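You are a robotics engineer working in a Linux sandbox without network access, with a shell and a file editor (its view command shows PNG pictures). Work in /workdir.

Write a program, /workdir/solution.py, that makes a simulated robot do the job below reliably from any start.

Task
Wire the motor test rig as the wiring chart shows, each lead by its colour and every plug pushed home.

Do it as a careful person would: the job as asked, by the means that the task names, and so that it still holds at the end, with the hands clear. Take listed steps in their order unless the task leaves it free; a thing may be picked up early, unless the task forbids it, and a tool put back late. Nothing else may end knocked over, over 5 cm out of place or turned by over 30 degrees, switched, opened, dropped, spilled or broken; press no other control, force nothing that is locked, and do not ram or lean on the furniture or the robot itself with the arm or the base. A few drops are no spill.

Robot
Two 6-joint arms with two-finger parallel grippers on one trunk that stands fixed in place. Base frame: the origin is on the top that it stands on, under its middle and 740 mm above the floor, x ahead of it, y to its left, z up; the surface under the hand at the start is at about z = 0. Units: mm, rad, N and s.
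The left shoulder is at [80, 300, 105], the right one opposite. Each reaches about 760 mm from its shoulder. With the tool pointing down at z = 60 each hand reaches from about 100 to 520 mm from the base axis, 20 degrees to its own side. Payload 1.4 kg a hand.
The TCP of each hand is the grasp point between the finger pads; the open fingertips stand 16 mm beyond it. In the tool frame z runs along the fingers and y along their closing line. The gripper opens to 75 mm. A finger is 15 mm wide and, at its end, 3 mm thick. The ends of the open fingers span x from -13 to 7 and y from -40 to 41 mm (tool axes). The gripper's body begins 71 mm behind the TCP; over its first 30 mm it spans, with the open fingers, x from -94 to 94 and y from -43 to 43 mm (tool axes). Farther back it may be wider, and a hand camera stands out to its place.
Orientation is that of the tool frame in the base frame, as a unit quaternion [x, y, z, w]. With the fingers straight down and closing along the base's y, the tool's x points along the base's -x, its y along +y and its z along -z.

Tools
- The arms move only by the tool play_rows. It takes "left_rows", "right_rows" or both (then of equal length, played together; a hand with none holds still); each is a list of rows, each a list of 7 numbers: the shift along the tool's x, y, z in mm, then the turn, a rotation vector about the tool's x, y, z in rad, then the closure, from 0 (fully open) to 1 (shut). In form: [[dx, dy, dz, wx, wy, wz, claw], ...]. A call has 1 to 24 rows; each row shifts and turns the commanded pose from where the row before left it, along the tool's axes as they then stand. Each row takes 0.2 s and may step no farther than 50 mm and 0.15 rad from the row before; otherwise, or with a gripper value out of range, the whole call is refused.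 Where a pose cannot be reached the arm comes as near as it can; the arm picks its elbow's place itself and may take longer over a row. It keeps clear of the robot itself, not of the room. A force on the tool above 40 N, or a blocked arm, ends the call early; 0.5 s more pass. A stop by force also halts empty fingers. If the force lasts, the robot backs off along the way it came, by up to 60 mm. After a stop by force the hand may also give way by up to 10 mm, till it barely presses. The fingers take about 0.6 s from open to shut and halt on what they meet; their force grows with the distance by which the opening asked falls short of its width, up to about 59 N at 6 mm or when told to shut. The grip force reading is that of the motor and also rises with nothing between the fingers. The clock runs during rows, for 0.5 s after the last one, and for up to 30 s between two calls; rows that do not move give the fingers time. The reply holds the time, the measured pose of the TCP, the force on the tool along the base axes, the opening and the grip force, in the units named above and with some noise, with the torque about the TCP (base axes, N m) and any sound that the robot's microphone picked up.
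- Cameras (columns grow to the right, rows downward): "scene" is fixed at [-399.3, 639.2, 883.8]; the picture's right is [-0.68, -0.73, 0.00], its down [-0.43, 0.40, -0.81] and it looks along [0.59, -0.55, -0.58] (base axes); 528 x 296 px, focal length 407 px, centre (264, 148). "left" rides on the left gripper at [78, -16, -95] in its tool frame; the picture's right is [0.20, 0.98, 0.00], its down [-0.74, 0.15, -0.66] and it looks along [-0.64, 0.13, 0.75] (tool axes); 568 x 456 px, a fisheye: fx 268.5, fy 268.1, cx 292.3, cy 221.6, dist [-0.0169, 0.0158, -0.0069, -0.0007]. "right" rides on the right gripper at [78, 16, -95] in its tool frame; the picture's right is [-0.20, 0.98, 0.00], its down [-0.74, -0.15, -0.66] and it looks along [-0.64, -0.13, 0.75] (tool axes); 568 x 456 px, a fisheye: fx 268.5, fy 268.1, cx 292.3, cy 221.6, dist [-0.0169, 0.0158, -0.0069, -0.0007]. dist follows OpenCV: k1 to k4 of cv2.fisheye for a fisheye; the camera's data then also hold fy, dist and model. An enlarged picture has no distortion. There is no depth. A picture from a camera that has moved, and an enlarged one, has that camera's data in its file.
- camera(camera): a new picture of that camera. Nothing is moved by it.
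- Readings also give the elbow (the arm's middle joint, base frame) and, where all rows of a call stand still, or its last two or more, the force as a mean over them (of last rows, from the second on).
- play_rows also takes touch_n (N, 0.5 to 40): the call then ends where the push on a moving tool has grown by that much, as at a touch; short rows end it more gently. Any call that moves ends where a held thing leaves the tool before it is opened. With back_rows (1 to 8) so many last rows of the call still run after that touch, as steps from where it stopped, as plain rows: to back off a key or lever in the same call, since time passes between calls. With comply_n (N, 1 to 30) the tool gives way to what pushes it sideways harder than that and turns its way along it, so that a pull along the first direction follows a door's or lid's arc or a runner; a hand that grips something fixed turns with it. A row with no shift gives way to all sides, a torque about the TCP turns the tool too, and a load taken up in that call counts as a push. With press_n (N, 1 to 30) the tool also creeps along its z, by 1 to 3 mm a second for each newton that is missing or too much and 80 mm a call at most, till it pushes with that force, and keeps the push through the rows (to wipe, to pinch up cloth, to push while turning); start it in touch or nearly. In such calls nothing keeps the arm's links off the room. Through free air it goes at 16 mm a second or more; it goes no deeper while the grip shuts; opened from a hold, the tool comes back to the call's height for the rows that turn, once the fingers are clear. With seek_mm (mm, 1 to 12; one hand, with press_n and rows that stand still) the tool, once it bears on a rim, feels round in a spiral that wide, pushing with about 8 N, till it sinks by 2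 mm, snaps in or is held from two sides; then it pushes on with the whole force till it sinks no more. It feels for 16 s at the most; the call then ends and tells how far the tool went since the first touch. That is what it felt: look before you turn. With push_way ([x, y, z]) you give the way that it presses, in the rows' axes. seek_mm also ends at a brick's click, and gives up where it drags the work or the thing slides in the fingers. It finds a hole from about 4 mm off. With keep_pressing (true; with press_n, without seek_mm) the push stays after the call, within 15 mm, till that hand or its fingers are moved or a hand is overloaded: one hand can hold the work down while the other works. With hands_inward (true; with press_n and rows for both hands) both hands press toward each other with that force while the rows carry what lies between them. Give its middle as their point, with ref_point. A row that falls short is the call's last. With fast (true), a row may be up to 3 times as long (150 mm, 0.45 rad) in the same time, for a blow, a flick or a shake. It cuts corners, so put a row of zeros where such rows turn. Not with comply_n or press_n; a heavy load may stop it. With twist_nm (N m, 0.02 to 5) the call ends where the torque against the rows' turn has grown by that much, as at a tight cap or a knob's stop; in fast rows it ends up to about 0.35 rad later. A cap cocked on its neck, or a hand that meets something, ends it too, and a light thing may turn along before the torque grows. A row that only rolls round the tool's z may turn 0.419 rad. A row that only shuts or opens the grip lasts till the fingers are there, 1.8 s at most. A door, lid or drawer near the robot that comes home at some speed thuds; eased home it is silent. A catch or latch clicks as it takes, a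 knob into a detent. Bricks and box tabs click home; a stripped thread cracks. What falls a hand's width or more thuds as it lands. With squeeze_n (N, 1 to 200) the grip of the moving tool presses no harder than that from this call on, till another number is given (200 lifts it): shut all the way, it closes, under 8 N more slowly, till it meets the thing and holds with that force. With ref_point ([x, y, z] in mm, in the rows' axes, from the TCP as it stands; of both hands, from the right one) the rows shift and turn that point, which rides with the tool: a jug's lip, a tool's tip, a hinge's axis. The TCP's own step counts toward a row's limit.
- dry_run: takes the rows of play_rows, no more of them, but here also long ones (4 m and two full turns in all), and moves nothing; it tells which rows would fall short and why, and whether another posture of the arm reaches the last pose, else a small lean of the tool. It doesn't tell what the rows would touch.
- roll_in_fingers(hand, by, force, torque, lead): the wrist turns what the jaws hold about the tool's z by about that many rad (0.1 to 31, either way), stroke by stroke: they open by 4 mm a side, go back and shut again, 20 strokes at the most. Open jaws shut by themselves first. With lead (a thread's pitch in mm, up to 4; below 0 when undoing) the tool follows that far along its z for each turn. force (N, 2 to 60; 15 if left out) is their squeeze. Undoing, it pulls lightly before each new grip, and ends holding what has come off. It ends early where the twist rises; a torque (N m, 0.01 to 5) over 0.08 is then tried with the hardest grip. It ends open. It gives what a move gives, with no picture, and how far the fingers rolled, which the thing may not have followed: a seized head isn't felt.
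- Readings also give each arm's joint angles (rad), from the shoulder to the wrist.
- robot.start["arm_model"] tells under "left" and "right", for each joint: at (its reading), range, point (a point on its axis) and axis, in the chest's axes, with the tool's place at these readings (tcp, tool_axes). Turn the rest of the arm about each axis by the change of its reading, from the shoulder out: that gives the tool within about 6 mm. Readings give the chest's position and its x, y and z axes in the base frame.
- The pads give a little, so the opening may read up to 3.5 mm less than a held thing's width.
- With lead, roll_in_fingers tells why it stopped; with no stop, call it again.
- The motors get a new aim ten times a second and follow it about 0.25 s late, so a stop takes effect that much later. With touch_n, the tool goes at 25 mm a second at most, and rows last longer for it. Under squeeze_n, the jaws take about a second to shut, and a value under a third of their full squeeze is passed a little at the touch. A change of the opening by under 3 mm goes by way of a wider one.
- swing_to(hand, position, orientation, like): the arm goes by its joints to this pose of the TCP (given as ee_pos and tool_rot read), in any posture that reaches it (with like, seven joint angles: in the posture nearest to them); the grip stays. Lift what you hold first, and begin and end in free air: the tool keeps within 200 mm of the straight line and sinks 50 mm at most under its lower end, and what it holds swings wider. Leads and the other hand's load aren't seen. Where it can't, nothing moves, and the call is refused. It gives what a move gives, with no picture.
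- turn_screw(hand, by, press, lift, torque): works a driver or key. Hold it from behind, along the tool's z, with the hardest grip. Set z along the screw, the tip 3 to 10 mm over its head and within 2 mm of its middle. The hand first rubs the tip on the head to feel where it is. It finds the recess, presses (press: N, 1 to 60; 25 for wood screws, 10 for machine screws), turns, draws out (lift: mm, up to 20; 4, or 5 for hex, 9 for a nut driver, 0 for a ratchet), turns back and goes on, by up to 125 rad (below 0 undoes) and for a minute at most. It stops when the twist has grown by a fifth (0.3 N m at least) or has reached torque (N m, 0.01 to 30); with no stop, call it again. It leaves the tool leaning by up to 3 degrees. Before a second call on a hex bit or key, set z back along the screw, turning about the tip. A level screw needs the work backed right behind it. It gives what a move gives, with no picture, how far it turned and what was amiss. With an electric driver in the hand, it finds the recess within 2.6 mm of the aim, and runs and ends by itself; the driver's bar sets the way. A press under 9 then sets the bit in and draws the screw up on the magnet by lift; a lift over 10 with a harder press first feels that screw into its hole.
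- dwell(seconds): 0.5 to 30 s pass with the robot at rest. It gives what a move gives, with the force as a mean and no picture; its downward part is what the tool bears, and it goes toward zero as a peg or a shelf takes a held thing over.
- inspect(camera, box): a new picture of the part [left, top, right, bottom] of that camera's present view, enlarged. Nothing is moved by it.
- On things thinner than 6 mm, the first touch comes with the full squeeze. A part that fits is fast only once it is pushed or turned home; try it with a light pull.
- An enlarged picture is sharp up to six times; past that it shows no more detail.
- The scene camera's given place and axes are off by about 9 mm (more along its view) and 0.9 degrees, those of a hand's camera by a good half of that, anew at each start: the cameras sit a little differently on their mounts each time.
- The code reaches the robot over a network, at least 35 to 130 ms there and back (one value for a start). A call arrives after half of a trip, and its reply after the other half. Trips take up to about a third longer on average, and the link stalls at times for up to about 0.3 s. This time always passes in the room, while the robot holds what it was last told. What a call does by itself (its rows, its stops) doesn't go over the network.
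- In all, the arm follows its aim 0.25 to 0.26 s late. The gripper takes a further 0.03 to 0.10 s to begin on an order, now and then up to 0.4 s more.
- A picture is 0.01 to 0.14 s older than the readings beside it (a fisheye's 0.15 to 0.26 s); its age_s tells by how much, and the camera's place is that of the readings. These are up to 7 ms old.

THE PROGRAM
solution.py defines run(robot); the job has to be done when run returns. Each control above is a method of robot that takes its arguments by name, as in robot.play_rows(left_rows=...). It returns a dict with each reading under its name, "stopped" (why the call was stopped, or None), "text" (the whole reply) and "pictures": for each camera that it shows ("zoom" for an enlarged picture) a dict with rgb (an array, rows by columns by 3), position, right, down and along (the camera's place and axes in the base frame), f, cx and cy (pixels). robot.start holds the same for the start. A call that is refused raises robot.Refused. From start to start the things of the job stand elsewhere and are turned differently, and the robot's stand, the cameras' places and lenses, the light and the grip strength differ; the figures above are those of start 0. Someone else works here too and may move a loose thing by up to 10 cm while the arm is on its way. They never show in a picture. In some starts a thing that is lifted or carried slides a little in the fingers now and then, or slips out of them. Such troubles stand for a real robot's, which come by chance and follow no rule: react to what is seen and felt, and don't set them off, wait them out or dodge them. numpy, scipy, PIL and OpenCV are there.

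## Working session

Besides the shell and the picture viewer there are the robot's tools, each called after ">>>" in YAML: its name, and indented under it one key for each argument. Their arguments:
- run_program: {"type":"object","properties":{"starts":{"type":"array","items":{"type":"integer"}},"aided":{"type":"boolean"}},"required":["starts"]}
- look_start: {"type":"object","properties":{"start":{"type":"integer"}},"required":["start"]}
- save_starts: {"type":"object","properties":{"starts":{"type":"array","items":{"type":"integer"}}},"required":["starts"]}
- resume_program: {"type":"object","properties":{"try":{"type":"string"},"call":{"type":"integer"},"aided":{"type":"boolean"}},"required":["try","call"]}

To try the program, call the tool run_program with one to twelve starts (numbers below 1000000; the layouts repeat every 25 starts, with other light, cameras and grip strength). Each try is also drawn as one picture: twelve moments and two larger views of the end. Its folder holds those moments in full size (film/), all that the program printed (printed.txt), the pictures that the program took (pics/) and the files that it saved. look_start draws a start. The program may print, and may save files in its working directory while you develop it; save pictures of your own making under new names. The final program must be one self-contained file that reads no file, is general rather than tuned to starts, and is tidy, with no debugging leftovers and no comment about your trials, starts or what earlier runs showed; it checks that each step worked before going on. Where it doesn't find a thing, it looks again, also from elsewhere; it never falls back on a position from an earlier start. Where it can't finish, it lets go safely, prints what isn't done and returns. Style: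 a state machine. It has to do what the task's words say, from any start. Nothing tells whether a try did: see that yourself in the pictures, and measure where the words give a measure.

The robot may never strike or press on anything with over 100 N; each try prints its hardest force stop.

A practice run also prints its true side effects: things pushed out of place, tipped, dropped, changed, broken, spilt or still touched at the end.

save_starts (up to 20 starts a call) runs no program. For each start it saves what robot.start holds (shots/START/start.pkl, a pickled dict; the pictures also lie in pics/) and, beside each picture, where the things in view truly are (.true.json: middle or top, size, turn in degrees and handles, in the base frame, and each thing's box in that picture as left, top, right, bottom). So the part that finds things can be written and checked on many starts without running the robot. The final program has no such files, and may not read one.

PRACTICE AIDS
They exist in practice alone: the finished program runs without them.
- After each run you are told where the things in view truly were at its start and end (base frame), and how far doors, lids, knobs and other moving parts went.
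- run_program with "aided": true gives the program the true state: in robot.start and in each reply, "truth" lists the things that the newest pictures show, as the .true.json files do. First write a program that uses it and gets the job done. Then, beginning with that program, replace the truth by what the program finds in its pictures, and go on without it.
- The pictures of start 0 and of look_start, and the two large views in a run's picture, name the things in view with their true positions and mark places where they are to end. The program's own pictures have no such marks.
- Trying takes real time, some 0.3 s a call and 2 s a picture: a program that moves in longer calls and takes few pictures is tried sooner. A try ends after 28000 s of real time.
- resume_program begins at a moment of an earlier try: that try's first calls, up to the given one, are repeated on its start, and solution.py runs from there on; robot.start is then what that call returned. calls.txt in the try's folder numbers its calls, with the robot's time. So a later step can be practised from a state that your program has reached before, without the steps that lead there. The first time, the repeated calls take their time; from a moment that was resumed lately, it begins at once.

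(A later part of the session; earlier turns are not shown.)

```bash
cd /workdir && cat src/g_job.py
```

```text
# ---------------------------------------------------------------- the job

FIRST_LOOKS = [((295, 135, 170), 0, 30), ((270, 200, 200), 0, 35), ((290, 40, 170), 0, 30), ((320, 220, 150), -10, 25)]
FURTHER_LOOKS = [((320, 220, 140), -15, 22), ((340, 150, 105), -20, 25)]  # all in the base frame, for the left hand
PARKED = ((230, 410, 190), 25, 15)
OVERVIEW = [((-105, 0, 140), 10), ((-225, 95, 150), 14), ((-225, -95, 150), 14)]  # from the middle of a stretch
STRETCHES = (-320, -120, -530)
HALF_STRETCH = 190
PECKS = [(0, 0), (0, 0), (0, 1.3), (0, -1.3), (1.3, 0), (-1.3, 0)]
HOME_GAP = 0.75
TRIES_PER_LEAD = 14
MOST_STEPS = 600
MOST_STEPS = 330  # dev


def base_pose(arm, place):
    (x, y, z), yaw, pitch = place
    return hand_pose((x, arm.side * y, z), arm.side * yaw, pitch)


class Job:
    """The state machine.  Each state is a method that returns the next one."""

    def __init__(self, robot):
        self.arms = [Arm(robot, hand) for hand in HANDS]
        self.lost = list(self.arms)  # those that have yet to find the rig
        self.arm = None  # the one at work; the other is parked
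        self.loose = {colour: [] for colour in WIRING}
        self.seated, self.checked = set(), set()  # jacks with their plugs in, and those since seen to be home
        self.scenes = []  # those taken since a lead was last touched
        self.lines, self.crossed = {}, {}  # how the cables run, and how they cross
        self.tries = collections.Counter()
        self.failed = []  # the tool poses of grasps that have failed
        self.freed = None  # the jack whose plug has just been freed by drawing out another
        self.stretches = list(STRETCHES)  # where to look next
        self.plug = self.jack = self.way = None  # the plug at work, where it is to go, and the grasp
        self.others = self.taken_at = None  # points of the leads around it, and its pose as it was taken
        self.grasped = self.held = None  # its pose in the tool frame: as the fingers shut, and now
        self.roll, self.pecks = 0, 0  # its turn about the pin, and how often it has missed the hole
        self.gap = None  # how far a plug stands out of the jack

    def run(self):
        state = self.survey
        for _ in range(MOST_STEPS):
            note(self, "STATE", state.__name__, self.plug and self.plug.colour, self.jack)  # dev
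            try:
                state = state()
            except Exception as trouble:
                note(self, "EXC", __import__("traceback").format_exc())  # dev
                print(f"Trouble while in state {state.__name__}: {trouble!r}")
                self.tries["trouble"] += 1
                state = self.survey if self.lost else self.put_back if self.held else self.look_again
            if state is None or self.tries["trouble"] > 5:
                break
        try:
            self.withdraw()
        finally:
            self.report()

    # ------------------------------------------------------------ helpers

    @property
    def holding(self):
        return self.arm.closure == 1 and (7 < self.arm.width < 15 if self.way.on_body else self.arm.width > 0.4)

    @property
    def all_loose(self):
        return [plug for plugs in self.loose.values() for plug in plugs]

    def open_jacks(self, colour):
        return [jack for jack in WIRING[colour] if jack not in self.seated]

    def look(self, point=None, size=70):
        plugs = [seated_pose(jack)(part) for jack in self.seated for part in shape_of(LEAD_OF[jack]).parts[:2]]
        if self.held:
            plugs += [(self.arm.tool * self.held)(part) for part in self.plug.shape.parts]
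        return self.arm.look(point, size, plugs)

    def rise(self):
        """Takes the empty hand straight up out of the cables."""
        tool = self.arm.tool
        if tool.p[2] < 95:
            self.arm.move(tool.shifted((min(0, -40 - tool.p[0]), 0, 100 - tool.p[2])), step=SLOW, rest=0)

    def employ(self, arm):
        """Parks the hand at work if another one is to take over."""
        if self.arm not in (None, arm):
            self.rise()
            x, y, _ = self.arm.read.p
            self.arm.steer(hand_pose((min(x, 300), y, 160), 0, 25), rest=0)
            if not self.arm.fly(base_pose(self.arm, PARKED)):
                raise RuntimeError(f"the {self.arm.hand} hand cannot get clear")
        if arm not in (None, self.arm):
            arm.fly(base_pose(arm, FURTHER_LOOKS[0]))
        self.arm = arm

    def strain(self, arm, *ys):
        """What speaks against this arm working at these places along the rig."""
        beyond = max(-arm.side * (y + arm.model.state[1]) for y in ys)
        return max(0, beyond) / 50 + max(0, beyond - 120) / 10 + (arm is not self.arm)

    def employ_at(self, y):
        """Has the better placed hand stand ready, above the cables."""
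        self.employ(min(self.arms, key=lambda arm: self.strain(arm, y)))
        self.rise()

    def bring(self, *poses):
        """Takes the held plug slowly through these poses.  Tells whether it got there."""
        return self.arm.move(*(pose * self.held.inv() for pose in poses), step=SLOW) and self.holding

    def plugs_by_jack(self):
        """The loose plugs that are known, each under the jack that it is meant for."""
        found = {}
        for colour, plugs in self.loose.items():
            jacks, plugs = self.open_jacks(colour), sorted(plugs, key=lambda plug: -plug.middle[1])
            if len(plugs) == 1:
                jacks.sort(key=lambda jack: abs(jack_point(jack)[1] - plugs[0].middle[1]))
            found.update(zip(jacks, plugs))
        return found

    def jack_for(self, plug):
        return next(jack for jack, other in self.plugs_by_jack().items() if other is plug)

    def plan(self):
        return Plan({jack: plug.middle for jack, plug in self.plugs_by_jack().items()}, self.seated, self.crossed)

    def note_plugs(self, scene):
        """Takes over the loose plugs that a new scene shows, and keeps those known elsewhere."""
        for colour, known in self.loose.items():
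            wanted = len(self.open_jacks(colour))
            hits = scene.plugs(colour, wanted) if wanted else []
            note(self, "seen", colour, [(round(float(s), 2), p.p.round(), round(np.degrees(p.heading)), round(np.degrees(p.slope))) for s, p in hits]) if hits else 0  # dev
            least = 0.45 - 0.03 * min(2, self.tries["search"])
            seen = [Plug(colour, pose, scene) for score, pose in hits
                    if score > least + 0.1 * (pose.p[2] > 30) and scene.spans(pose.p[1])]
            kept = [plug for plug in known
                    if plug.scene in self.scenes or abs(plug.middle[1] - scene.middle) > HALF_STRETCH]
            found = self.loose[colour] = []
            for plug in sorted(seen[:wanted] + kept, key=lambda plug: (plug.scene not in self.scenes, plug.off_middle)):
                if len(found) < wanted and not any(plug.same_as(other) for other in found):
                    found.append(plug)

    def note_cables(self):
        """Follows the cables of the leads that are not done, and sees how they cross."""
        plugs, fresh = self.plugs_by_jack(), {}
        for colour, jacks in WIRING.items():
            if self.loose[colour] and all(jack in plugs or jack in self.seated for jack in jacks):
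                halves = [plugs.get(jack) or self.seated_plug(jack) for jack in jacks]
                left, right = (np.vstack([half.pose.p, half.line]) for half in halves)
                self.lines[colour] = np.vstack([left, right[::-1]])
                if all(half.scene in self.scenes and half.scene.spans(half.middle[1]) for half in halves):
                    fresh[colour] = self.lines[colour]
        views = [view for scene in self.scenes for view in scene.views]
        for pair in itertools.combinations(fresh, 2):
            self.crossed |= weave(views, {colour: fresh[colour] for colour in pair})
        note(self, "crossed", {a[:3] + "/" + b[:3]: v.astype(int).tolist() for (a, b), v in self.crossed.items() if v[1]})  # dev

    def note_cable_ends(self):
        """Where the second plug of a lead keeps eluding the hand, follows the cable to it from the first."""
        for jack in self.seated:
            colour, missed = LEAD_OF[jack], self.tries[OTHER_JACK[jack], "missed"]
            if self.open_jacks(colour) and missed and missed % 2 == 0:
                lines = {scene: scene.trace(colour, seated_pose(jack), CABLE_LENGTH[colour]) for scene in self.scenes}
                scene, line = max(lines.items(), key=lambda item: len(item[1]))
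                note(self, "cable end", colour, len(line), line[-1])  # dev
                if len(line) > 30:
                    shape = shape_of(colour)
                    end = pointing(line[-1], line[-1] - line[-5]) * Pose((shape.boot + shape.body) * X)
                    self.loose[colour] = [Plug(colour, end, scene, seen=False)]

    def seated_plug(self, jack):
        nearest = min(self.scenes, key=lambda scene: abs(scene.middle - jack_point(jack)[1]))
        return Plug(LEAD_OF[jack], seated_pose(jack), nearest)

    def forget_scenes(self):
        while self.scenes:
            self.scenes.pop().fade()

    def free_spots(self, plug):
        """Costs and poses of places to lay a plug down, the best first."""
        jack, others = self.jack_for(plug), surroundings(plug, plug.scene, self.seated)
        others = others[cKDTree(plug.line[:30]).query(others)[0] > 8]
        taken = cKDTree(np.vstack([others] + [other.middle for other in self.all_loose if other is not plug])[:, :2])
        grips = np.mgrid[-175:-70:25.0, -730:45:10.0, 5:6].reshape(3, -1).T
        grips = grips[plug.scene.spans(grips[:, 1])]
        gaps = taken.query((grips[:, None] + np.outer((28, 14, 0, -12), X))[..., :2])[0].min(1)
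        costs = self.plan().laid_at(jack, grips, self.lines) + 8 * np.exp(-(gaps / 14) ** 2)
        costs += np.abs(grips[:, 1] - jack_point(jack)[1]) / 100 + np.abs(grips[:, 0] + 100) / 60
        costs += 5 * np.exp(-(np.linalg.norm((grips - plug.middle)[:, :2], axis=1) / 25) ** 2)
        return [(costs[k], lying(grips[k, 0] + 20, grips[k, 1], 0, plug.shape)) for k in np.argsort(costs)[:60]]

    def press(self, home, shape, forces):
        """Pushes the held plug harder by steps till it clicks or sticks, and eases off.  Tells whether it clicked."""
        arm, jack = self.arm, jack_point(self.jack)
        arm.heard.discard("snap")
        at_first, before = home.p[0] - arm.tool.p[0], 0
        for force in forces:
            short, clicked = home.p[0] - arm.tool.p[0], "snap" in arm.heard
            note(self, "push", force, "short", round(short, 1), home.minus(arm.tool) * (1, 1, 1, 57, 57, 57), arm.reading("contact_force"), clicked)  # dev
            on_rim = before >= 7 and short > shape.pin - 1
            stuck = before >= 13 and at_first - short - FLEX * before < 1.5
            if not clicked and (on_rim or stuck):
                break
            shift, before = min(0, 2 - short) * X, force
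            stopped = not arm.bear(home.shifted(shift), force * X, jack + shift + shape.pin * X)
            if stopped or clicked or "snap" in arm.heard and force >= 16:
                break
        note(self, "pushed", home.minus(arm.tool) * (1, 1, 1, 57, 57, 57), arm.reading("contact_force"), "snap" in arm.heard)  # dev
        arm.bear(home.shifted(min(0, arm.tool.p[0] - home.p[0] - FLEX * before) * X), 1.0 * X, jack)
        return "snap" in arm.heard

    def take_seated(self):
        """Grips the plug that stands in the jack.  Gives the tool's pose that has it home, or None."""
        arm, shape = self.arm, shape_of(LEAD_OF[self.jack])
        held = grip_at(Pose(jack_point(self.jack) + (6 - shape.body) * X), 33, 0).inv() * seated_pose(self.jack)
        self.roll = way_in(arm, held, self.jack, self.seated) or 0
        home = seated_pose(self.jack, self.roll) * held.inv()
        tool = home.shifted(-np.clip(self.gap, 0, shape.pin - 4) * X)
        arm.open_to(OPENING + 12 * (shape is BLADE))  # a blade may stand askew
        arm.move(tool * Pose(-35 * Z))
        self.look(jack_point(self.jack), 110)
        there = arm.correct(tool * Pose(-12 * Z), step=6) and arm.correct(tool, step=5) and arm.correct(tool)
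        note(self, "took", tool.minus(arm.tool) * (1, 1, 1, 57, 57, 57), there)  # dev
        return home if there and arm.grip(0) and 7 < arm.width < 15 else None

    def leave_seated(self):
        self.arm.let_loose(OPENING)
        self.arm.move(self.arm.tool * Pose(-30 * Z), step=SLOW, rest=0)

    def gap_at(self, jack):
        """Looks at a jack from above.  Tells how far its plug stands out, or None if there is none."""
        colour, shape = LEAD_OF[jack], shape_of(LEAD_OF[jack])
        sway = 0.42 * (shape is BLADE)  # its slot has play
        x, y, z, yaw = np.mgrid[-13:2.5:0.15, -1.5:1.6:0.5, 0:1, -sway:sway + 0.01:0.035].reshape(4, -1)
        nudges, costs = np.c_[x, y, z, z, z, yaw], 0.008 * np.abs(x) + 0.2 * np.abs(yaw)
        for offset in ((-30, 0, 80), (-45, 25, 85), (-45, -25, 85)):
            self.arm.hover(hand_pose(jack_point(jack) + offset, 0, 6))
            view = self.look(jack_point(jack) - 15 * X, 75)[-1]
            nudge, score = sharpest(view, view.camera, colour, seated_pose(jack), nudges, costs)
            body = seated_pose(jack).nudged(nudge)(np.outer(np.arange(3 - shape.body, 0, 2), X))
            coloured = view.masks[colour][view.index(body)].mean()
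            note(self, "seated", jack, nudge[:2], round(score, 2), view.fitting, "yaw", round(57 * nudge[5]), round(float(coloured), 2))  # dev
            if score > 0.5 and score + coloured > 1.25:
                return 10 * abs(nudge[5]) - nudge[0] - sway
        return None

    def visit(self, jack):
        """Has the nearer hand see how far the plug stands out of a jack."""
        self.employ_at(jack_point(jack)[1])
        self.arm.open_to(OPENING)
        return self.gap_at(jack)

    # ------------------------------------------------------------ states

    def survey(self):
        """A hand finds the rig and learns its own errors."""
        arm = self.lost[-1]
        self.tries[arm.hand] += 1
        if self.tries[arm.hand] > 6:
            print(f"The {arm.hand} hand cannot find the rig.")
            return None
        self.employ(arm)
        arm.model = HandModel(arm.model.chain, arm.model.nominal_seat)
        arm.open_to(FULL_OPENING)
        arm.fly(base_pose(arm, FIRST_LOOKS[(self.tries[arm.hand] - 1) % len(FIRST_LOOKS)]))
        views = arm.look(afresh=True)
        if views[0].fitting < 80:
            return self.survey
        over_table = [((x, y - 15 * self.tries[arm.hand], 85), 0, 12) for x, y in ((245, 200), (225, 165))]
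        for place in FURTHER_LOOKS + over_table:
            arm.fly(base_pose(arm, place))
            views += self.look()
        arm.fly(arm.read.shifted(60 * Z))
        if arm.table is not None and arm.find_fingertips(views[-3:]):
< truncated lines 277-328 >
...                  total += min(way.cost, 12 + 0.3 * way.cost)
                    note(self, "  way", plug.colour, jack, arm.hand, round(way.cost, 1), way.on_body, way.to_plug_in, round(total, 1))  # dev
                    best = min(best, (total, arm, jack, plug, way), key=lambda choice: choice[0])
            for above in self.seated:
                if exposure([above], plug.middle) > 0.3 and self.tries[above, "out"] < 3:
                    total = cost + 18 - 2 * exposure([above], plug.middle) + 4 * self.tries[above, "out"]
                    best = min(best, (total, None, above, plug, None), key=lambda choice: choice[0])
        if best[0] == np.inf:
            return self.search if len(self.seated) < len(JACKS) else self.inspect
        _, arm, self.jack, self.plug, self.way = best
        if self.plug.scene not in self.scenes or self.plug.seen and self.plug.off_middle > HALF_STRETCH:
            self.look_next_at(self.plug.middle[1])
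            return self.overview
        self.freed = None if self.way else self.jack_for(self.plug)
        if not self.way:
            return self.unplug
        self.employ(arm)
        self.tries.update([self.plug.colour, self.jack_for(self.plug), (self.jack_for(self.plug), "missed")])
        return self.approach

    def look_next_at(self, y):
        """Sets the stretch that takes in the most loose plugs around this place."""
        near = [y] + [plug.middle[1] for plug in self.all_loose if abs(plug.middle[1] - y) < 250]
        self.stretches = [np.clip(np.clip((min(near) + max(near)) / 2, y - 120, y + 120), -620, -60)]

    def search(self):
        """Looks into the open jacks and over the whole table again, each time from other places."""
        self.tries["search"] += 1
        if self.tries["search"] > 8:
            return None
        self.tries.update((jack, "missed") for jack in JACKS if jack not in self.seated)
        for jack in JACKS:
            if jack not in self.seated and self.tries[jack] and self.visit(jack) is not None:
                self.seated.add(jack)
        self.forget_scenes()
        self.stretches = [y + 45 * (self.tries["search"] % 3 - 1) for y in STRETCHES]
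        return self.overview

    def approach(self):
        """Looks at the plug from close by and settles the grasp."""
        arm, plug = self.arm, self.plug
        self.rise()
        arm.open_to(0)
        tool = self.way.tool
        yaw = np.clip(np.degrees(np.arctan2(-tool.R[0, 1], tool.R[1, 1])), -60, 60)
        arm.hover(hand_pose((*tool.p[:2], 95), yaw, 8))
        steep = self.look()[0]
        arm.hover(hand_pose((min(tool.p[0], -40), tool.p[1], max(82, tool.p[2] + 30)), yaw, 33))
        view = self.look(plug.pose(-22 * X), 100)[-1]
        pose = settle(plug.scene.views + [steep, view], plug.colour, plug.pose)[0] if plug.seen else plug.pose
        there = likeness([steep, view], plug.colour, pose(-plug.shape.body / 2 * X)[None], pose.R.T[:1])[0]
        note(self, "hover", pose.p, round(np.degrees(pose.heading)), round(np.degrees(pose.slope)), 0.0, round(there, 2), steep.fitting, view.fitting, (plug.pose.inv() * pose).p)  # dev
        if plug.seen and there < 0.3:
            return self.look_again
        x, y, _ = plug.middle
        near = Scene(plug.scene.views + [steep, view], (x - 85, y - 85, 2), (min(x + 85, 3), y + 85, 95))
        close = Plug(plug.colour, pose, near, plug.seen)
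        self.way = way_to_grasp(arm, close, self.jack, self.seated, near, self.failed)
        if not self.way:
            return self.look_again
        note(self, "way", round(self.way.cost, 1), self.way.on_body, self.way.to_plug_in, (pose.inv() * self.way.tool)(FINGERTIP * (1, 0, 1)))  # dev
        plug.pose, self.others = pose, surroundings(close, near, self.seated)
        return self.grasp

    def grasp(self):
        """Comes down with shut fingers, parts what hangs in the way, and takes the plug."""
        arm, plug, tool = self.arm, self.plug, self.way.tool
        over, step = tool.shifted((plug.shape.half + 8) * Z), way_past(tool, self.others, self.seated)
        note(self, "past", step, "out", way_out(plug, tool, self.others))  # dev
        if not arm.correct(tool.shifted(step + max(30, 70 - tool.p[2]) * Z), over.shifted(step), over):
            return self.give_up_grasp
        arm.open_to(OPENING)
        for goals, pace in (((over, over), SLOW), ((tool.shifted(2 * Z),), 5)):
            arm.correct(*goals, step=pace)
            if arm.reply["stopped"]:
                return self.give_up_grasp
        view = self.look(plug.pose(-15 * X), 60)[-1]
        flat = plug.pose.p[2] == plug.shape.half or abs(plug.pose.slope) < 0.01
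        sigma = [3, 3, 0.3 if flat else 1, 0.01, 0.02, 0.15]
        seen, share, count = fit_plug([(view, view.camera)], plug.colour, plug.pose, sigma)
        note(self, "low", (plug.pose.inv() * seen).p, round(share, 2), count, view.fitting, "err", (seen * plug.pose.inv() * tool).minus(arm.tool)[:3])  # dev
        if share > 0.5 and count > 20 and self.way.on_body:
            tool, plug.pose = seen * plug.pose.inv() * tool, seen
        if arm.tool.p[2] > tool.p[2] + 8:  # something holds the hand up
            arm.move(tool.shifted(15 * Z))
            arm.correct(tool.shifted(15 * Z))
        for _ in range(3):
            if not arm.correct(tool, step=5) or (np.abs(tool.minus(arm.tool)[:3]) < (1.5, 2, 1.5)).all():
                break
        arm.grip(0)
        note(self, "shut err", tool.minus(arm.tool)[:3], arm.width)  # dev
        if not self.holding:
            return self.give_up_grasp
        self.held = arm.tool.inv() * plug.pose
        self.grasped = self.held = between_fingers(self.held) if self.way.on_body else self.held
        self.taken_at, self.pecks, self.tries[self.jack_for(plug), "missed"] = arm.tool * self.held, 0, 0
        return self.lift

    def give_up_grasp(self):
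        """Sees to it that the next grasp is a different one."""
        self.failed.append(self.way.tool)
        return self.let_go

    def lift(self):
        """Draws the plug out from under what lies over it, and raises it above the cables."""
        here, arm = self.taken_at, self.arm
        for length in way_out(self.plug, arm.tool, self.others) * np.array([1, 0.5, 0]):
            back = here.shifted(2 * Z - length * turn(here.heading * Z) @ X)
            high = back.shifted((min(0, -45 - back.p[0]), 0, max(15, 72 - back.p[2])))
            tools = back * self.held.inv(), high * self.held.inv()
            if clearance(tools[0], self.seated) > 2 and arm.reaches(*tools):
                break
        if not self.bring(back, high):
            return self.put_back
        self.roll = way_in(arm, self.held, self.jack, self.seated) if self.way.to_plug_in else None
        return self.set_down if self.roll is None else self.carry

    def carry(self):
        staged = staged_pose(self.arm, self.held, self.jack, self.roll)
        return self.check_grip if self.bring(staged.shifted(14 * Z), staged) else self.put_back

    def check_grip(self):
        """Sees how the plug sits in the fingers."""
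        if self.arm.unsure:
            self.arm.stand_free()
        view = self.look((self.arm.tool * self.held)(-20 * X), 60)[-1]
        nudges, costs = slips(self.grasped)
        nudge, score = sharpest(view, self.arm.model.seat(), self.plug.colour, self.grasped, nudges, costs, in_hand=True)
        note(self, "in hand", nudge * (1, 1, 1, 57, 57, 57), round(score, 2), self.arm.width)  # dev
        if score > 0.62:
            self.held = self.grasped * Pose().nudged(nudge)
        elif self.pecks > 1:
            return self.set_down
        self.roll = way_in(self.arm, self.held, self.jack, self.seated)
        return self.set_down if self.roll is None else self.line_up

    def line_up(self):
        """Brings the pin before the hole, by sight."""
        arm, pin = self.arm, self.plug.shape.pin
        ready = seated_pose(self.jack, self.roll).shifted((-pin - 4, *PECKS[self.pecks]))
        if not self.bring(ready.shifted((-14, 0, 14)), ready.shifted(-4 * X)):
            return self.put_back
        miss = np.inf
        for _ in range(5):
            if miss > 2:
                self.look(jack_point(self.jack), 110)
            miss = np.linalg.norm((ready(pin * X) - (arm.tool * self.held)(pin * X))[1:])
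            note(self, "miss", ready(pin * X) - (arm.tool * self.held)(pin * X), (ready * self.held.inv()).minus(arm.tool)[3:] * 57)  # dev
            if miss < 0.8:
                break
            arm.correct(ready * self.held.inv(), most=50)
        return self.put_back if miss > 4 or not self.holding else self.push

    def push(self):
        """Feeds the pin in and pushes harder by steps till the plug clicks."""
        arm, pin = self.arm, self.plug.shape.pin
        home = seated_pose(self.jack, self.roll).shifted((0, *PECKS[self.pecks])) * self.held.inv()
        arm.correct(home.shifted((3 - pin) * X), step=4, most=50)
        if self.press(home, self.plug.shape, (2, 4, 7, 10, 13, 16, 19, 22)):
            return self.release
        self.pecks += 1
        out = seated_pose(self.jack, self.roll).shifted(-(pin + 12) * X)
        if not self.bring(out, staged_pose(arm, self.held, self.jack, self.roll)):
            return self.let_go
        return self.check_grip if self.pecks < len(PECKS) else self.set_down

    def release(self):
        """Lets go of the seated plug."""
        self.held = None
        self.loose[self.plug.colour].remove(self.plug)
        self.seated.add(self.jack)
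        self.leave_seated()
        if self.gap_at(self.jack) is None:
            self.seated.remove(self.jack)
        return self.look_again

    def push_again(self):
        """Takes hold of a plug that stands out of its jack and pushes it home."""
        self.tries[self.jack, "again"] += 1
        if home := self.take_seated():
            self.press(home, shape_of(LEAD_OF[self.jack]), (7, 11, 16, 20))
        self.leave_seated()
        self.checked = set()
        return self.inspect

    def unplug(self):
        """Draws out a plug that keeps the fingers from one that lies under it."""
        self.tries[self.jack, "out"] += 1
        self.plug, self.gap = self.seated_plug(self.jack), self.visit(self.jack)
        arm, home = self.arm, self.gap is not None and self.take_seated()
        for force in (5, 9, 13, 17, 21, 25) if home else ():
            arm.bear(home.shifted(-3 * X), -force * X, jack_point(self.jack))
            note(self, "pull", force, home.minus(arm.tool) * (1, 1, 1, 57, 57, 57), arm.heard)  # dev
            if home.p[0] - arm.tool.p[0] > FLEX * force + 2.5:
                self.held, self.way = home.inv() * seated_pose(self.jack, self.roll), Grasp(0, home, True, False)
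                self.taken_at = lying(-70, self.plug.middle[1], 0, self.plug.shape)
                self.seated.remove(self.jack)
                self.loose[self.plug.colour].append(self.plug)
                out = self.bring(seated_pose(self.jack, self.roll).shifted(-24 * X),
                                 seated_pose(self.jack).shifted((-55, 0, 20)))
                arm.heard.discard("pop")
                return self.set_down if out else self.put_back
        self.leave_seated()
        return self.look_again

    def set_down(self):
        """Lays the plug on a free spot, straight and near its jack, to be taken anew."""
        arm, here = self.arm, self.arm.tool * self.held
        self.tries[self.plug.colour, "laid"] += 1
        attitude = np.eye(3) if self.way.on_body else turn(-here.heading * Z) @ here.R
        for _, spot in self.free_spots(self.plug):
            for share in (0, 0.4, 0.7, 1):
                tool = Pose(spot.p, turn(share * here.heading * Z) @ attitude) * self.held.inv()
                if not self.way.on_body or tool(FINGERTIP)[2] < 1.5:
                    tool = tool.shifted((1.5 - tool(FINGERTIP)[2]) * Z)
                midway = arm.tool.nudged(tool.shifted(65 * Z).minus(arm.tool) / 2)
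                clear = tool(CAMERA_HOUSING)[:, 2].min() > 5 and clearance(tool, self.seated) > 3
                if clear and arm.reaches(tool, tool.shifted(60 * Z), midway):
                    goal = tool * self.held
                    note(self, "spot", round(_, 1), goal.p, share)  # dev
                    if not self.bring(goal.shifted(65 * Z), goal.shifted(14 * Z)):
                        return self.put_back
                    self.look()
                    arm.correct(tool, step=5)
                    self.plug.pose = goal
                    return self.let_go
        return self.put_back

    def put_back(self):
        """Takes the plug, if it is still held, back to where it lay."""
        self.tries[self.arm.hand, self.plug.colour] += 1
        if self.holding:
            height = (self.arm.tool * self.held).p[2] - self.taken_at.p[2]
            self.bring(self.taken_at.shifted(max(height, 2) * Z), self.taken_at.shifted(2 * Z))
        return self.let_go

    def let_go(self):
        self.held = None
        self.arm.let_loose(OPENING)
        return self.look_again

    def look_again(self):
        """Whatever was touched may have moved the rest."""
        self.forget_scenes()
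        self.checked = set()
        if self.plug:
            self.crossed = {pair: value for pair, value in self.crossed.items() if self.plug.colour not in pair}
        places = [plug.middle[1] for plug in self.all_loose]
        if len(self.seated) == len(JACKS) or "pop" in self.arm.heard:
            self.arm.heard.discard("pop")
            return self.inspect
        if not places:
            return self.search
        self.look_next_at(min(places, key=lambda y: abs(y - self.arm.tool.p[1])))
        return self.overview

    def inspect(self):
        """Looks at every plug that is in."""
        for jack in sorted(self.seated - self.checked, key=lambda jack: -self.arm.side * jack_point(jack)[1]):
            self.jack, self.gap = jack, self.visit(jack)
            if self.gap is None:
                self.seated.remove(jack)
            elif self.gap <= HOME_GAP + 0.3 * self.tries[jack, "again"]:
                self.checked.add(jack)
            elif self.tries[jack, "again"] < 3:
                return self.push_again
        return self.search if len(self.seated) < len(JACKS) else None

    # ------------------------------------------------------------ the end

    def withdraw(self):
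        """Leaves the hands empty and clear."""
        if self.held:
            self.put_back()
            self.let_go()
        self.employ(None)

    def report(self):
        for jack, colour in LEAD_OF.items():
            if jack not in self.seated:
                print(f"Not done: the {colour} lead is not in {jack}.")
            elif jack not in self.checked:
                print(f"Not done: the {colour} plug in {jack} was not seen to be home.")


def run(robot):
    Job(robot).run()
```

```bash
cd /workdir && sed -n 272,335p src/g_job.py
```

```text
        for place in FURTHER_LOOKS + over_table:
            arm.fly(base_pose(arm, place))
            views += self.look()
        arm.fly(arm.read.shifted(60 * Z))
        if arm.table is not None and arm.find_fingertips(views[-3:]):
            self.lost.remove(arm)
        note(self, arm.hand, [v.fitting for v in views], arm.model.state[:3], arm.model.state[12:15])  # dev
        return self.survey if self.lost else self.overview

    def overview(self):
        """Looks at a stretch of the table from three places, and from a fourth if the fingers hid too much of it."""
        middle, shift = self.stretches[0], (self.tries["search"] % 3) * np.array([-18, 0, -12])
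        self.employ_at(middle)
        self.arm.open_to(0)
        views = []
        for place, pitch in OVERVIEW:
            self.arm.hover(hand_pose(shift + place + middle * Y, 0, pitch))
            views += self.look()
        strip = np.mgrid[-150:-15:10, -HALF_STRETCH:HALF_STRETCH:10, 6:7].reshape(3, -1).T
        hidden = strip[sum(view.clear[view.index(strip + middle * Y)] for view in views) < 2]
        if len(hidden) > 2:
            self.arm.hover(hand_pose((-105, middle + np.copysign(80, hidden[:, 1].mean()), 135), 0, 10))
            views += self.look()
        note(self, "over", middle, [view.fitting for view in views])  # dev
        self.scenes.append(Scene(views, (-345, middle - 300, 2), (3, middle + 300, 95)))
        self.note_plugs(self.scenes[-1])
        self.note_cables()
        del self.stretches[0]
        if self.stretches:
            return self.overview
        self.note_cable_ends()
        return self.choose

    def options(self):
        """The costs of what could be done next: a plug, and the jack that it goes to or None if it is laid aside."""
        plan, options = self.plan(), []
        for jack, plug in self.plugs_by_jack().items():
            if self.tries[plug.colour] < TRIES_PER_LEAD:
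                cost = 1.5 * (plug.scene not in self.scenes) + abs(plug.middle[1] - self.arm.tool.p[1]) / 300
                cost -= 25 * (jack == self.freed)
                options.append((cost + plan.after(jack, plan.leads) - 3 * (OTHER_JACK[jack] in self.seated), jack, plug))
                detour = DETOUR * (1 + self.tries[plug.colour, "laid"])
                options.append((cost + self.free_spots(plug)[0][0] + detour, None, plug))
        return sorted(options, key=lambda option: option[0])

    def choose(self):
        """Picks the next plug, where it is to go, and the hand."""
        best, options = (np.inf,), self.options()
        note(self, "missing", [c for c in WIRING if len(self.loose[c]) < len(self.open_jacks(c))]) if len(self.all_loose) + len(self.seated) < 12 else 0  # dev
        note(self, "options", [(j and j[:1] + j[-2:], p.colour[:3], p.pose.p[:2].round().tolist(), round(float(c), 1)) for c, j, p in options[:5]])  # dev
        for cost, jack, plug in options:
            missed = 3 * self.tries[self.jack_for(plug), "missed"]
            for arm in sorted(self.arms, key=lambda arm: arm is not self.arm):
                total = cost + missed + 3 * self.tries[arm.hand, plug.colour]
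                total += self.strain(arm, plug.middle[1], jack_point(jack)[1] if jack else plug.middle[1])
                if total < best[0] and (way := way_to_grasp(arm, plug, jack, self.seated, plug.scene, self.failed)):
                    total += min(way.cost, 12 + 0.3 * way.cost)
                    note(self, "  way", plug.colour, jack, arm.hand, round(way.cost, 1), way.on_body, way.to_plug_in, round(total, 1))  # dev
                    best = min(best, (total, arm, jack, plug, way), key=lambda choice: choice[0])
            for above in self.seated:
                if exposure([above], plug.middle) > 0.3 and self.tries[above, "out"] < 3:
                    total = cost + 18 - 2 * exposure([above], plug.middle) + 4 * self.tries[above, "out"]
                    best = min(best, (total, None, above, plug, None), key=lambda choice: choice[0])
        if best[0] == np.inf:
```

```bash
cd /workdir && cat src/f_plan.py
```

```text
# ---------------------------------------------------------------- planning

WIRING = {  # the chart: each lead's left and right jack
    "red": ("supply +", "controller +"), "black": ("supply -", "controller -"),
    "orange": ("tester OUT", "controller IN"), "yellow": ("controller A", "motor 1"),
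    "blue": ("controller B", "motor 3"), "green": ("controller C", "motor 2"),
}
LEAD_OF = {jack: colour for colour, jacks in WIRING.items() for jack in jacks}
OTHER_JACK = {jack: other for jacks in WIRING.values() for jack, other in (jacks, jacks[::-1])}
CABLE_LENGTH = dict.fromkeys(WIRING, 430.0) | {"orange": 310.0}
OPENING = 19.0
STUB = 60.0  # how far a seated plug and the stiff start of its cable stand out
STUCK, DETOUR = 12.0, 5.5  # the costs of a plug that lies under a seated one, and of laying one aside
RIG_BLOCKS = [((0, -last, 0), (120, -first, top)) for first, last, top, _ in BOXES] + [
    ((0, -BOARD_ENDS[1], 0), (130, -BOARD_ENDS[0], 13)),  # board
    ((15, -480, 0), (120, -90, 102)),  # knob and cooling fins
    ((15, -615, 0), (40, -605, 119)), ((35, -635, 0), (110, -585, 135)),  # motor and its shaft
    ((110, -700, 0), (200, 50, 400)),  # chart
    ((-200, TRAY_EDGE + 4, 0), (0, 300, 30))]  # tray
HAND_PARTS = hand_parts(OPENING) + hand_parts(0) + [CAMERA_HOUSING]
HAND_POINTS = np.unique(np.vstack([filled(part) for part in HAND_PARTS]).round(1), axis=0)
STANCES = [(abs(pitch - 33) / 10 + abs(wrap(np.radians(2 * yaw))) * 3 + 4 * (abs(yaw) > 90), pitch, yaw)
           for pitch in (33, 39, 22, 6) for yaw in (0, -15, 15, -30, 30, 180)]

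Grasp = collections.namedtuple("Grasp", "cost tool on_body to_plug_in")


class Plug:
    """A loose plug: its pose, the scene that showed it, and its cable as far as that could be followed.

    One that was not seen itself is taken to be where its cable was lost from sight.
    """

    def __init__(self, colour, pose, scene, seen=True):
        self.colour, self.shape, self.pose, self.scene, self.seen = colour, shape_of(colour), pose, scene, seen
        self.line = scene.trace(colour, pose, CABLE_LENGTH[colour] / 2)

    @property
    def middle(self):
        return self.pose(-20 * X)

    @property
    def off_middle(self):
        """How far to the side of its scene it lies."""
        return abs(self.middle[1] - self.scene.middle)

    def same_as(self, other):
        return np.linalg.norm(self.middle - other.middle) <= (11 if self.scene is other.scene else 20)


def seated_pose(jack, roll=0.0):
    return Pose(jack_point(jack), turn(np.radians(roll) * X))


def staged_pose(arm, held, jack, roll):
    """Where a plug is held, with the hand as upright as the arm allows, to be looked at against the bare table."""
    for pitch, back in ((8, 90), (14, 102), (20, 115), (30, 60)):
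        tilt = np.arctan2(held.R[2, 0], -held.R[2, 2]) - np.radians(pitch)
        pose = Pose(jack_point(jack) + (-back, 0, 14), turn(tilt * Y) @ turn(np.radians(roll) * X))
        if arm.reaches(pose.shifted(14 * Z) * held.inv(), margin=0.1):
            break
    return pose


def grip_at(handle, pitch, yaw):
    """The tool's pose with the fingertips just under this place of a lead."""
    hand = hand_pose([0, 0, 0], np.degrees(handle.heading) + yaw, pitch)
    return hand.shifted((*handle.p[:2], max(0.8, handle.p[2] - 4.7)) - hand.R @ (FINGERTIP * (1, 0, 1)))


def between_fingers(held):
    """Where a plug (tool frame) comes to lie as the fingers shut on it."""
    along, across = unit(held.R[:, 0] * (1, 0, 1)), np.sign(held.R[1, 1]) * Y
    return Pose(held.p * (1, 0, 1), np.transpose([along, across, np.cross(along, across)]))


def slips(held):
    """The ways that a plug may have slid and turned in the fingers, as nudges, and how unlikely each is."""
    grip = held.inv()(FINGERTIP * (1, 0, 1) - 4 * Z)
    along, up, angle = np.mgrid[-3:7:3, -7:7.1:0.25, -0.56:0.57:0.0175].reshape(3, -1)
    turns = np.outer(angle, Y)
    shifts = grip - Rotation.from_rotvec(turns).apply(grip) + np.outer(along, X) + np.outer(up, Z)
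    return np.c_[shifts, turns], 0.2 * np.tanh(np.linalg.norm([along / 2, up, angle / 0.06], axis=0) / 9)


def clearance(tool, seated):
    """The least distance from the hand to the rig and to the plugs in these jacks."""
    blocks = RIG_BLOCKS + [(jack_point(jack) - (STUB, 5, 6), jack_point(jack) + (0, 5, 6)) for jack in seated]
    low, high = np.array(blocks).transpose(1, 0, 2)
    points = tool(HAND_POINTS)[:, None]
    return np.linalg.norm(np.maximum(0, np.maximum(low - points, points - high)), axis=2).min()


def surroundings(plug, scene, seated):
    """Points of all the leads but this plug and the start of its cable."""
    own = np.vstack([plug.pose(np.outer(np.arange(-36, 15, 3), X)), plug.line[:12]])
    own = cKDTree(own * (1, 1, 0.6))
    clouds = [cloud[own.query(cloud * (1, 1, 0.6))[0] > 12] if colour in (plug.colour, "black") else cloud
              for colour, cloud in scene.clouds.items()]
    stubs = [jack_point(jack) - np.outer(np.arange(STUB), X) for jack in seated]
    return np.vstack(clouds + stubs)


def hindrance(tool, half, scene, others):
    """How much other leads are in the way of the fingers as they shut on something of this half width."""
    tip, across = tool(FINGERTIP * (1, 0, 1)), tool.R[:, 1]
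    a, b, up = np.meshgrid(np.arange(-4, 9, 2.0), np.arange(half + 2.5, OPENING / 2 + 3, 1.0), (1.5, 6))
    offsets = a[..., None] * np.cross(across, Z) + up[..., None] * Z
    low = sum(scene.taken(tip + offsets + side * b[..., None] * across).max(-1).mean() for side in (-1, 1))
    x, y, z = tool.inv()(others).T
    back = np.interp(-z, (-16, -7, 9, 75), (-3, -11, -24, -67))
    within = (x < 10) & (x > back) & (np.abs(y) < OPENING / 2 + 2) & (z > -45)
    on_top = within & (z < 16) & (others[:, 2] > tip[2] + 8) & (others[:, 2] < tip[2] + 18) & (np.abs(y) < half)
    between = (within & (others[:, 2] >= tip[2] + 18)).sum()
    pinched = min(10, 0.3 * within.sum()) if half < 3 else 0  # fingers that shut on a cable hold all others too
    return 40 * low + min(6, 0.5 * on_top.sum()) + min(2.5, 0.05 * between) + pinched


def way_past(tool, others, seated):
    """The sidestep with which the shut fingertips come down past the cables that hang over a grip."""
    tip = tool(FINGERTIP * (1, 0, 1) - 3 * X)
    over = others[others[:, 2] > tip[2] + 15]
    steps = [a * np.cross(tool.R[:, 1], Z) + b * tool.R[:, 1] for a in (0, -9, 9) for b in (0, -7, 7, -13, 13)]
    steps = [step for step in steps if not step.any() or clearance(tool.shifted(step + 14 * Z), seated) > 0]
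    costs = [0.02 * np.linalg.norm(step) + np.exp(-((over - tip - step)[:, :2] ** 2).sum(1) / 30).sum() for step in steps]
    return steps[np.argmin(costs)]


def way_out(plug, tool, others):
    """How far to draw a gripped plug back, along the table, before nothing lies over its front."""
    x, y, z = plug.pose.inv()(others).T
    over = x[(np.abs(y) < 8) & (z > 6) & (x > (plug.pose.inv() * tool)(FINGERTIP)[0]) & (x < plug.shape.pin + 2)]
    return plug.shape.pin + 6 - np.sort(over)[2] if len(over) > 5 else 0


def way_in(arm, held, jack, seated, room=3.0):
    """How far to roll a plug held like this so that the arm can push it home, or None if it cannot."""
    for roll in (0,) if LEAD_OF[jack] == "orange" else (0, 12, 22, 32):
        home = seated_pose(jack, -arm.side * roll) * held.inv()
        if clearance(home, set(seated) - {jack}) > room and arm.reaches(home, home.shifted(-30 * X), margin=0.07):
            return -arm.side * roll
    return None


def distrust(tool, failed):
    """What speaks against a grasp that is like those with these tool poses, which have failed."""
    offsets = [np.linalg.norm(tool.minus(other).reshape(2, 3), axis=1) for other in failed]
    return sum(4 * np.exp(-(shift / 18) ** 2) * (1 + (angle < 0.15)) for shift, angle in offsets)


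def way_to_grasp(arm, plug, jack, seated, scene, failed):
    """This arm's best grasp on a plug or, failing that, on its cable.  jack is where it is to go at once, if anywhere."""
    shape, others, best = plug.shape, surroundings(plug, scene, seated), None
    room = 2 + min(6, 3 * sum(np.linalg.norm(tool.p - plug.middle) < 40 for tool in failed))
    handles = [(0.25 * (back - 6), plug.pose * Pose((back - shape.body) * X), shape.half)
               for back in (6, 9, 13, 17, 21) if plug.seen]
    handles += [(7 + 0.2 * k, pointing(plug.line[k] - 4 * Z, plug.line[k - 1] - plug.line[k + 1]), 2.2)
                for k in range(1, min(14, len(plug.line) - 1), 2)]

    @functools.cache
    def effort(pitch, yaw, on_body):
        tool = grip_at(handles[0 if on_body else -1][1], pitch, yaw)
        return arm.effort(tool) if arm.reaches(tool.shifted(50 * Z)) else np.inf

    for cost, handle, half, pitch, yaw in sorted(((a + b, handle, half, pitch, yaw) for a, handle, half in handles
                                                  for b, pitch, yaw in STANCES), key=lambda option: option[0]):
        if best and cost >= best.cost:
            break
        tool, on_body = grip_at(handle, pitch, yaw), half == shape.half
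        cost += hindrance(tool, half, scene, others) + distrust(tool, failed)
        if best and cost >= best.cost or effort(pitch, yaw, on_body) == np.inf \
                or min(clearance(tool.shifted(up * Z), seated) for up in (0, 15, 30, 45)) < room:
            continue
        cost += effort(pitch, yaw, on_body) + 8 * (clearance(tool.shifted(13 * X), ()) < 2)
        held = between_fingers(tool.inv() * plug.pose)
        roll = way_in(arm, held, jack, seated, 6) if jack and on_body and abs(yaw) < 90 else None
        cost += 5 * bool(jack) if roll is None else abs(roll) / 20
        if not best or cost < best.cost:
            best = Grasp(cost, tool, on_body, roll is not None)
    return best


def crossing_signs(starts, ways, line):
    """For straight ways and each piece of a line, seen from above: the sign of their crossing with the way on top, or 0."""
    def cross(p, q):
        return p[..., 0] * q[..., 1] - p[..., 1] * q[..., 0]

    offsets, ways, pieces = line[:-1] - starts[..., None, :], ways[..., None, :], np.diff(line, axis=0)
    area = cross(ways, pieces) + 1e-9
    s, t = cross(offsets, pieces) / area, cross(offsets, ways) / area
    return np.sign(area) * ((s >= 0) & (s < 1) & (t >= 0) & (t < 1))


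def weave(views, lines):
    """The sum of the signs of two leads' crossings, and their number, under the key (upper lead, lower lead)."""
    (first, a), (second, b) = lines.items()
    signs = crossing_signs(a[:-1], np.diff(a, axis=0), b)
    found = {pair: np.zeros(2) for pair in itertools.permutations(lines)}

    def covered(line, k, colour):
        points = np.linspace(line[max(0, k - 1)], line[min(len(line) - 1, k + 2)], 25)
        return sum(view.masks[colour][view.index(points)].sum() for view in views)

    for i, j in np.argwhere(signs):
        if covered(a, i, second) > covered(b, j, first):
            found[second, first] += -signs[i, j], 1
        else:
            found[first, second] += signs[i, j], 1
    return found


def exposure(jacks, grips, doubt=0):
    """From 0 to 1, how far plugs to be gripped at these points are out of the fingers' reach with these jacks taken."""
    aside = np.abs(grips[..., 1:2] + [JACKS[jack][0] for jack in jacks]).min(-1, initial=np.inf)
    near = np.interp(grips[..., 0] + doubt, (-160, -100, -70), (0, 0.2, 1))
    return near * np.interp(aside, (20 - doubt / 2, 32 + doubt), (1, 0))


def dragged(first, goal, second, length):
    """Roughly where the second plug of a lead comes to lie when the first is taken to goal."""
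    way, side = goal - first, np.sign(second - first)[..., 1]
    toward = way[..., 1] * side
    share = np.interp(toward, (-60, 60), (0, 1)) * np.interp(np.abs(second - first)[..., 1], (80, 200), (1, 0.2))
    ahead = share * np.maximum(0, way[..., 0] - 20) - np.interp(toward, (-230, -80), (25, 0))
    drawn = np.maximum(0, np.abs(second - goal)[..., 1] - 0.62 * length)
    return second + ahead[..., None] * X + (side * (share * np.clip(toward / 3, 0, 20) - drawn))[..., None] * Y


class Plan:
    """Weighs the orders in which the leads could be wired, one whole lead after the other.

    grips tells for each open jack where its plug would be gripped.  Those of one lead may be arrays, to weigh many
    layouts at once.  crossed tells how the leads cross, as weave does.
    """

    def __init__(self, grips, seated, crossed):
        self.grips, self.seated, self.crossed = grips, seated, crossed
        self.leads = frozenset(LEAD_OF[jack] for jack in grips)
        self.rest, self.snag = functools.cache(self.rest), functools.cache(self.snag)

    def end(self, jack):
        """Where the plug for a jack is.  One that was not seen is taken to lie by its fellow."""
        return jack_point(jack) if jack in self.seated else self.grips.get(jack, self.grips.get(OTHER_JACK[jack]))

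    def snag(self, first, second):
        """What speaks against wiring one lead while another is still loose.

        The first one's plugs pass over everything, so it comes to lie on the second wherever that leaves its loop
        and was not on top already.  The two end up linked if each then has to lie on top of the other.
        """
        left, right = (jack_point(jack)[1] for jack in WIRING[first])
        ends, jacks = [self.end(jack) for jack in WIRING[second]], [jack_point(jack) for jack in WIRING[second]]

        def before(point):
            return 1.0 * ((right < point[..., 1]) & (point[..., 1] < left))

        now, later = (before(a) * (a[..., 0] > -185) - before(b) * (b[..., 0] > -185) for a, b in (ends, jacks))
        over, count = self.crossed.get((second, first), (0, 0))
        under = now - over
        twists = (np.abs(under) + np.abs(later - under)) * (under != 0) * (under != later)
        apart = max(right - jacks[0][1], jacks[1][1] - left) > 0  # then the cables are too short to stay linked
        pried = shape_of(first) is BLADE and jacks[0][1] > left and jacks[1][1] < right  # a blade gives way to a light tug
        draped = sum(before(end) * np.interp(end[..., 0], (-220, -175, -130), (0, 2, 0)) for end in ends)
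        return (8 * twists if apart or pried else np.maximum(0, 4 * twists - 7)) + 5 * pried + draped + 0.5 * count

    def carry(self, jack, goal):
        """What speaks against taking a jack's plug to goal, and where that leaves the lead's other plug."""
        first, second, length = self.grips[jack], self.end(OTHER_JACK[jack]), CABLE_LENGTH[LEAD_OF[jack]]
        cost = np.linalg.norm(goal - first, axis=-1) / 300
        if OTHER_JACK[jack] not in self.grips:
            return cost + (OTHER_JACK[jack] not in self.seated) * 5, None
        apart = (goal - second)[..., 1] * np.sign(first - second)[..., 1]
        taut = np.maximum(0, np.linalg.norm(goal - second, axis=-1) - 0.72 * length)
        return cost + taut / 15 + np.clip((70 - apart) / 14, 0, 8), dragged(first, goal, second, length)

    def taken(self, leads):
        return self.seated | {jack for jack in self.grips if LEAD_OF[jack] not in leads}

    def after(self, jack, leads):
        """The cost of wiring these leads, from the moment that this jack's plug is in the hand."""
        cost, second = self.carry(jack, jack_point(jack) - 20 * X)
        if second is not None:
            cost = cost + 0.7 * STUCK * exposure(self.taken(leads) | {jack}, second, 10)
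        later = leads - {LEAD_OF[jack]}
        return cost + sum(self.snag(LEAD_OF[jack], colour) for colour in later) + self.rest(later)

    def rest(self, leads):
        """The least cost of wiring these leads, once the others are done."""
        costs = [STUCK * exposure(self.taken(leads), grip) + self.after(jack, leads)
                 for jack, grip in self.grips.items() if LEAD_OF[jack] in leads]
        return functools.reduce(np.minimum, costs) if costs else 0

    def laid_at(self, jack, goals, lines):
        """The cost of laying a jack's plug at each of these points and wiring everything from there."""
        colour, grip, (cost, second) = LEAD_OF[jack], self.grips[jack], self.carry(jack, goals)
        grips = self.grips | {jack: goals} | ({} if second is None else {OTHER_JACK[jack]: second})
        crossed, outward = dict(self.crossed), 1 if jack == WIRING[colour][1] else -1
        for other in self.leads & set(lines) - {colour}:
            signs = outward * crossing_signs(grip, goals - grip, lines[other])
            over, count = crossed.get((colour, other), (0, 0))
            crossed[colour, other] = over + signs.sum(1), count
            cost = cost + 1.5 * np.abs(signs).sum(1)
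        if OTHER_JACK[jack] in self.seated:
            span = np.linalg.norm(goals - jack_point(OTHER_JACK[jack]), axis=1)
            cost = cost + np.maximum(0, span - 0.68 * CABLE_LENGTH[colour]) / 5
        return cost + Plan(grips, self.seated, crossed).rest(self.leads)
```

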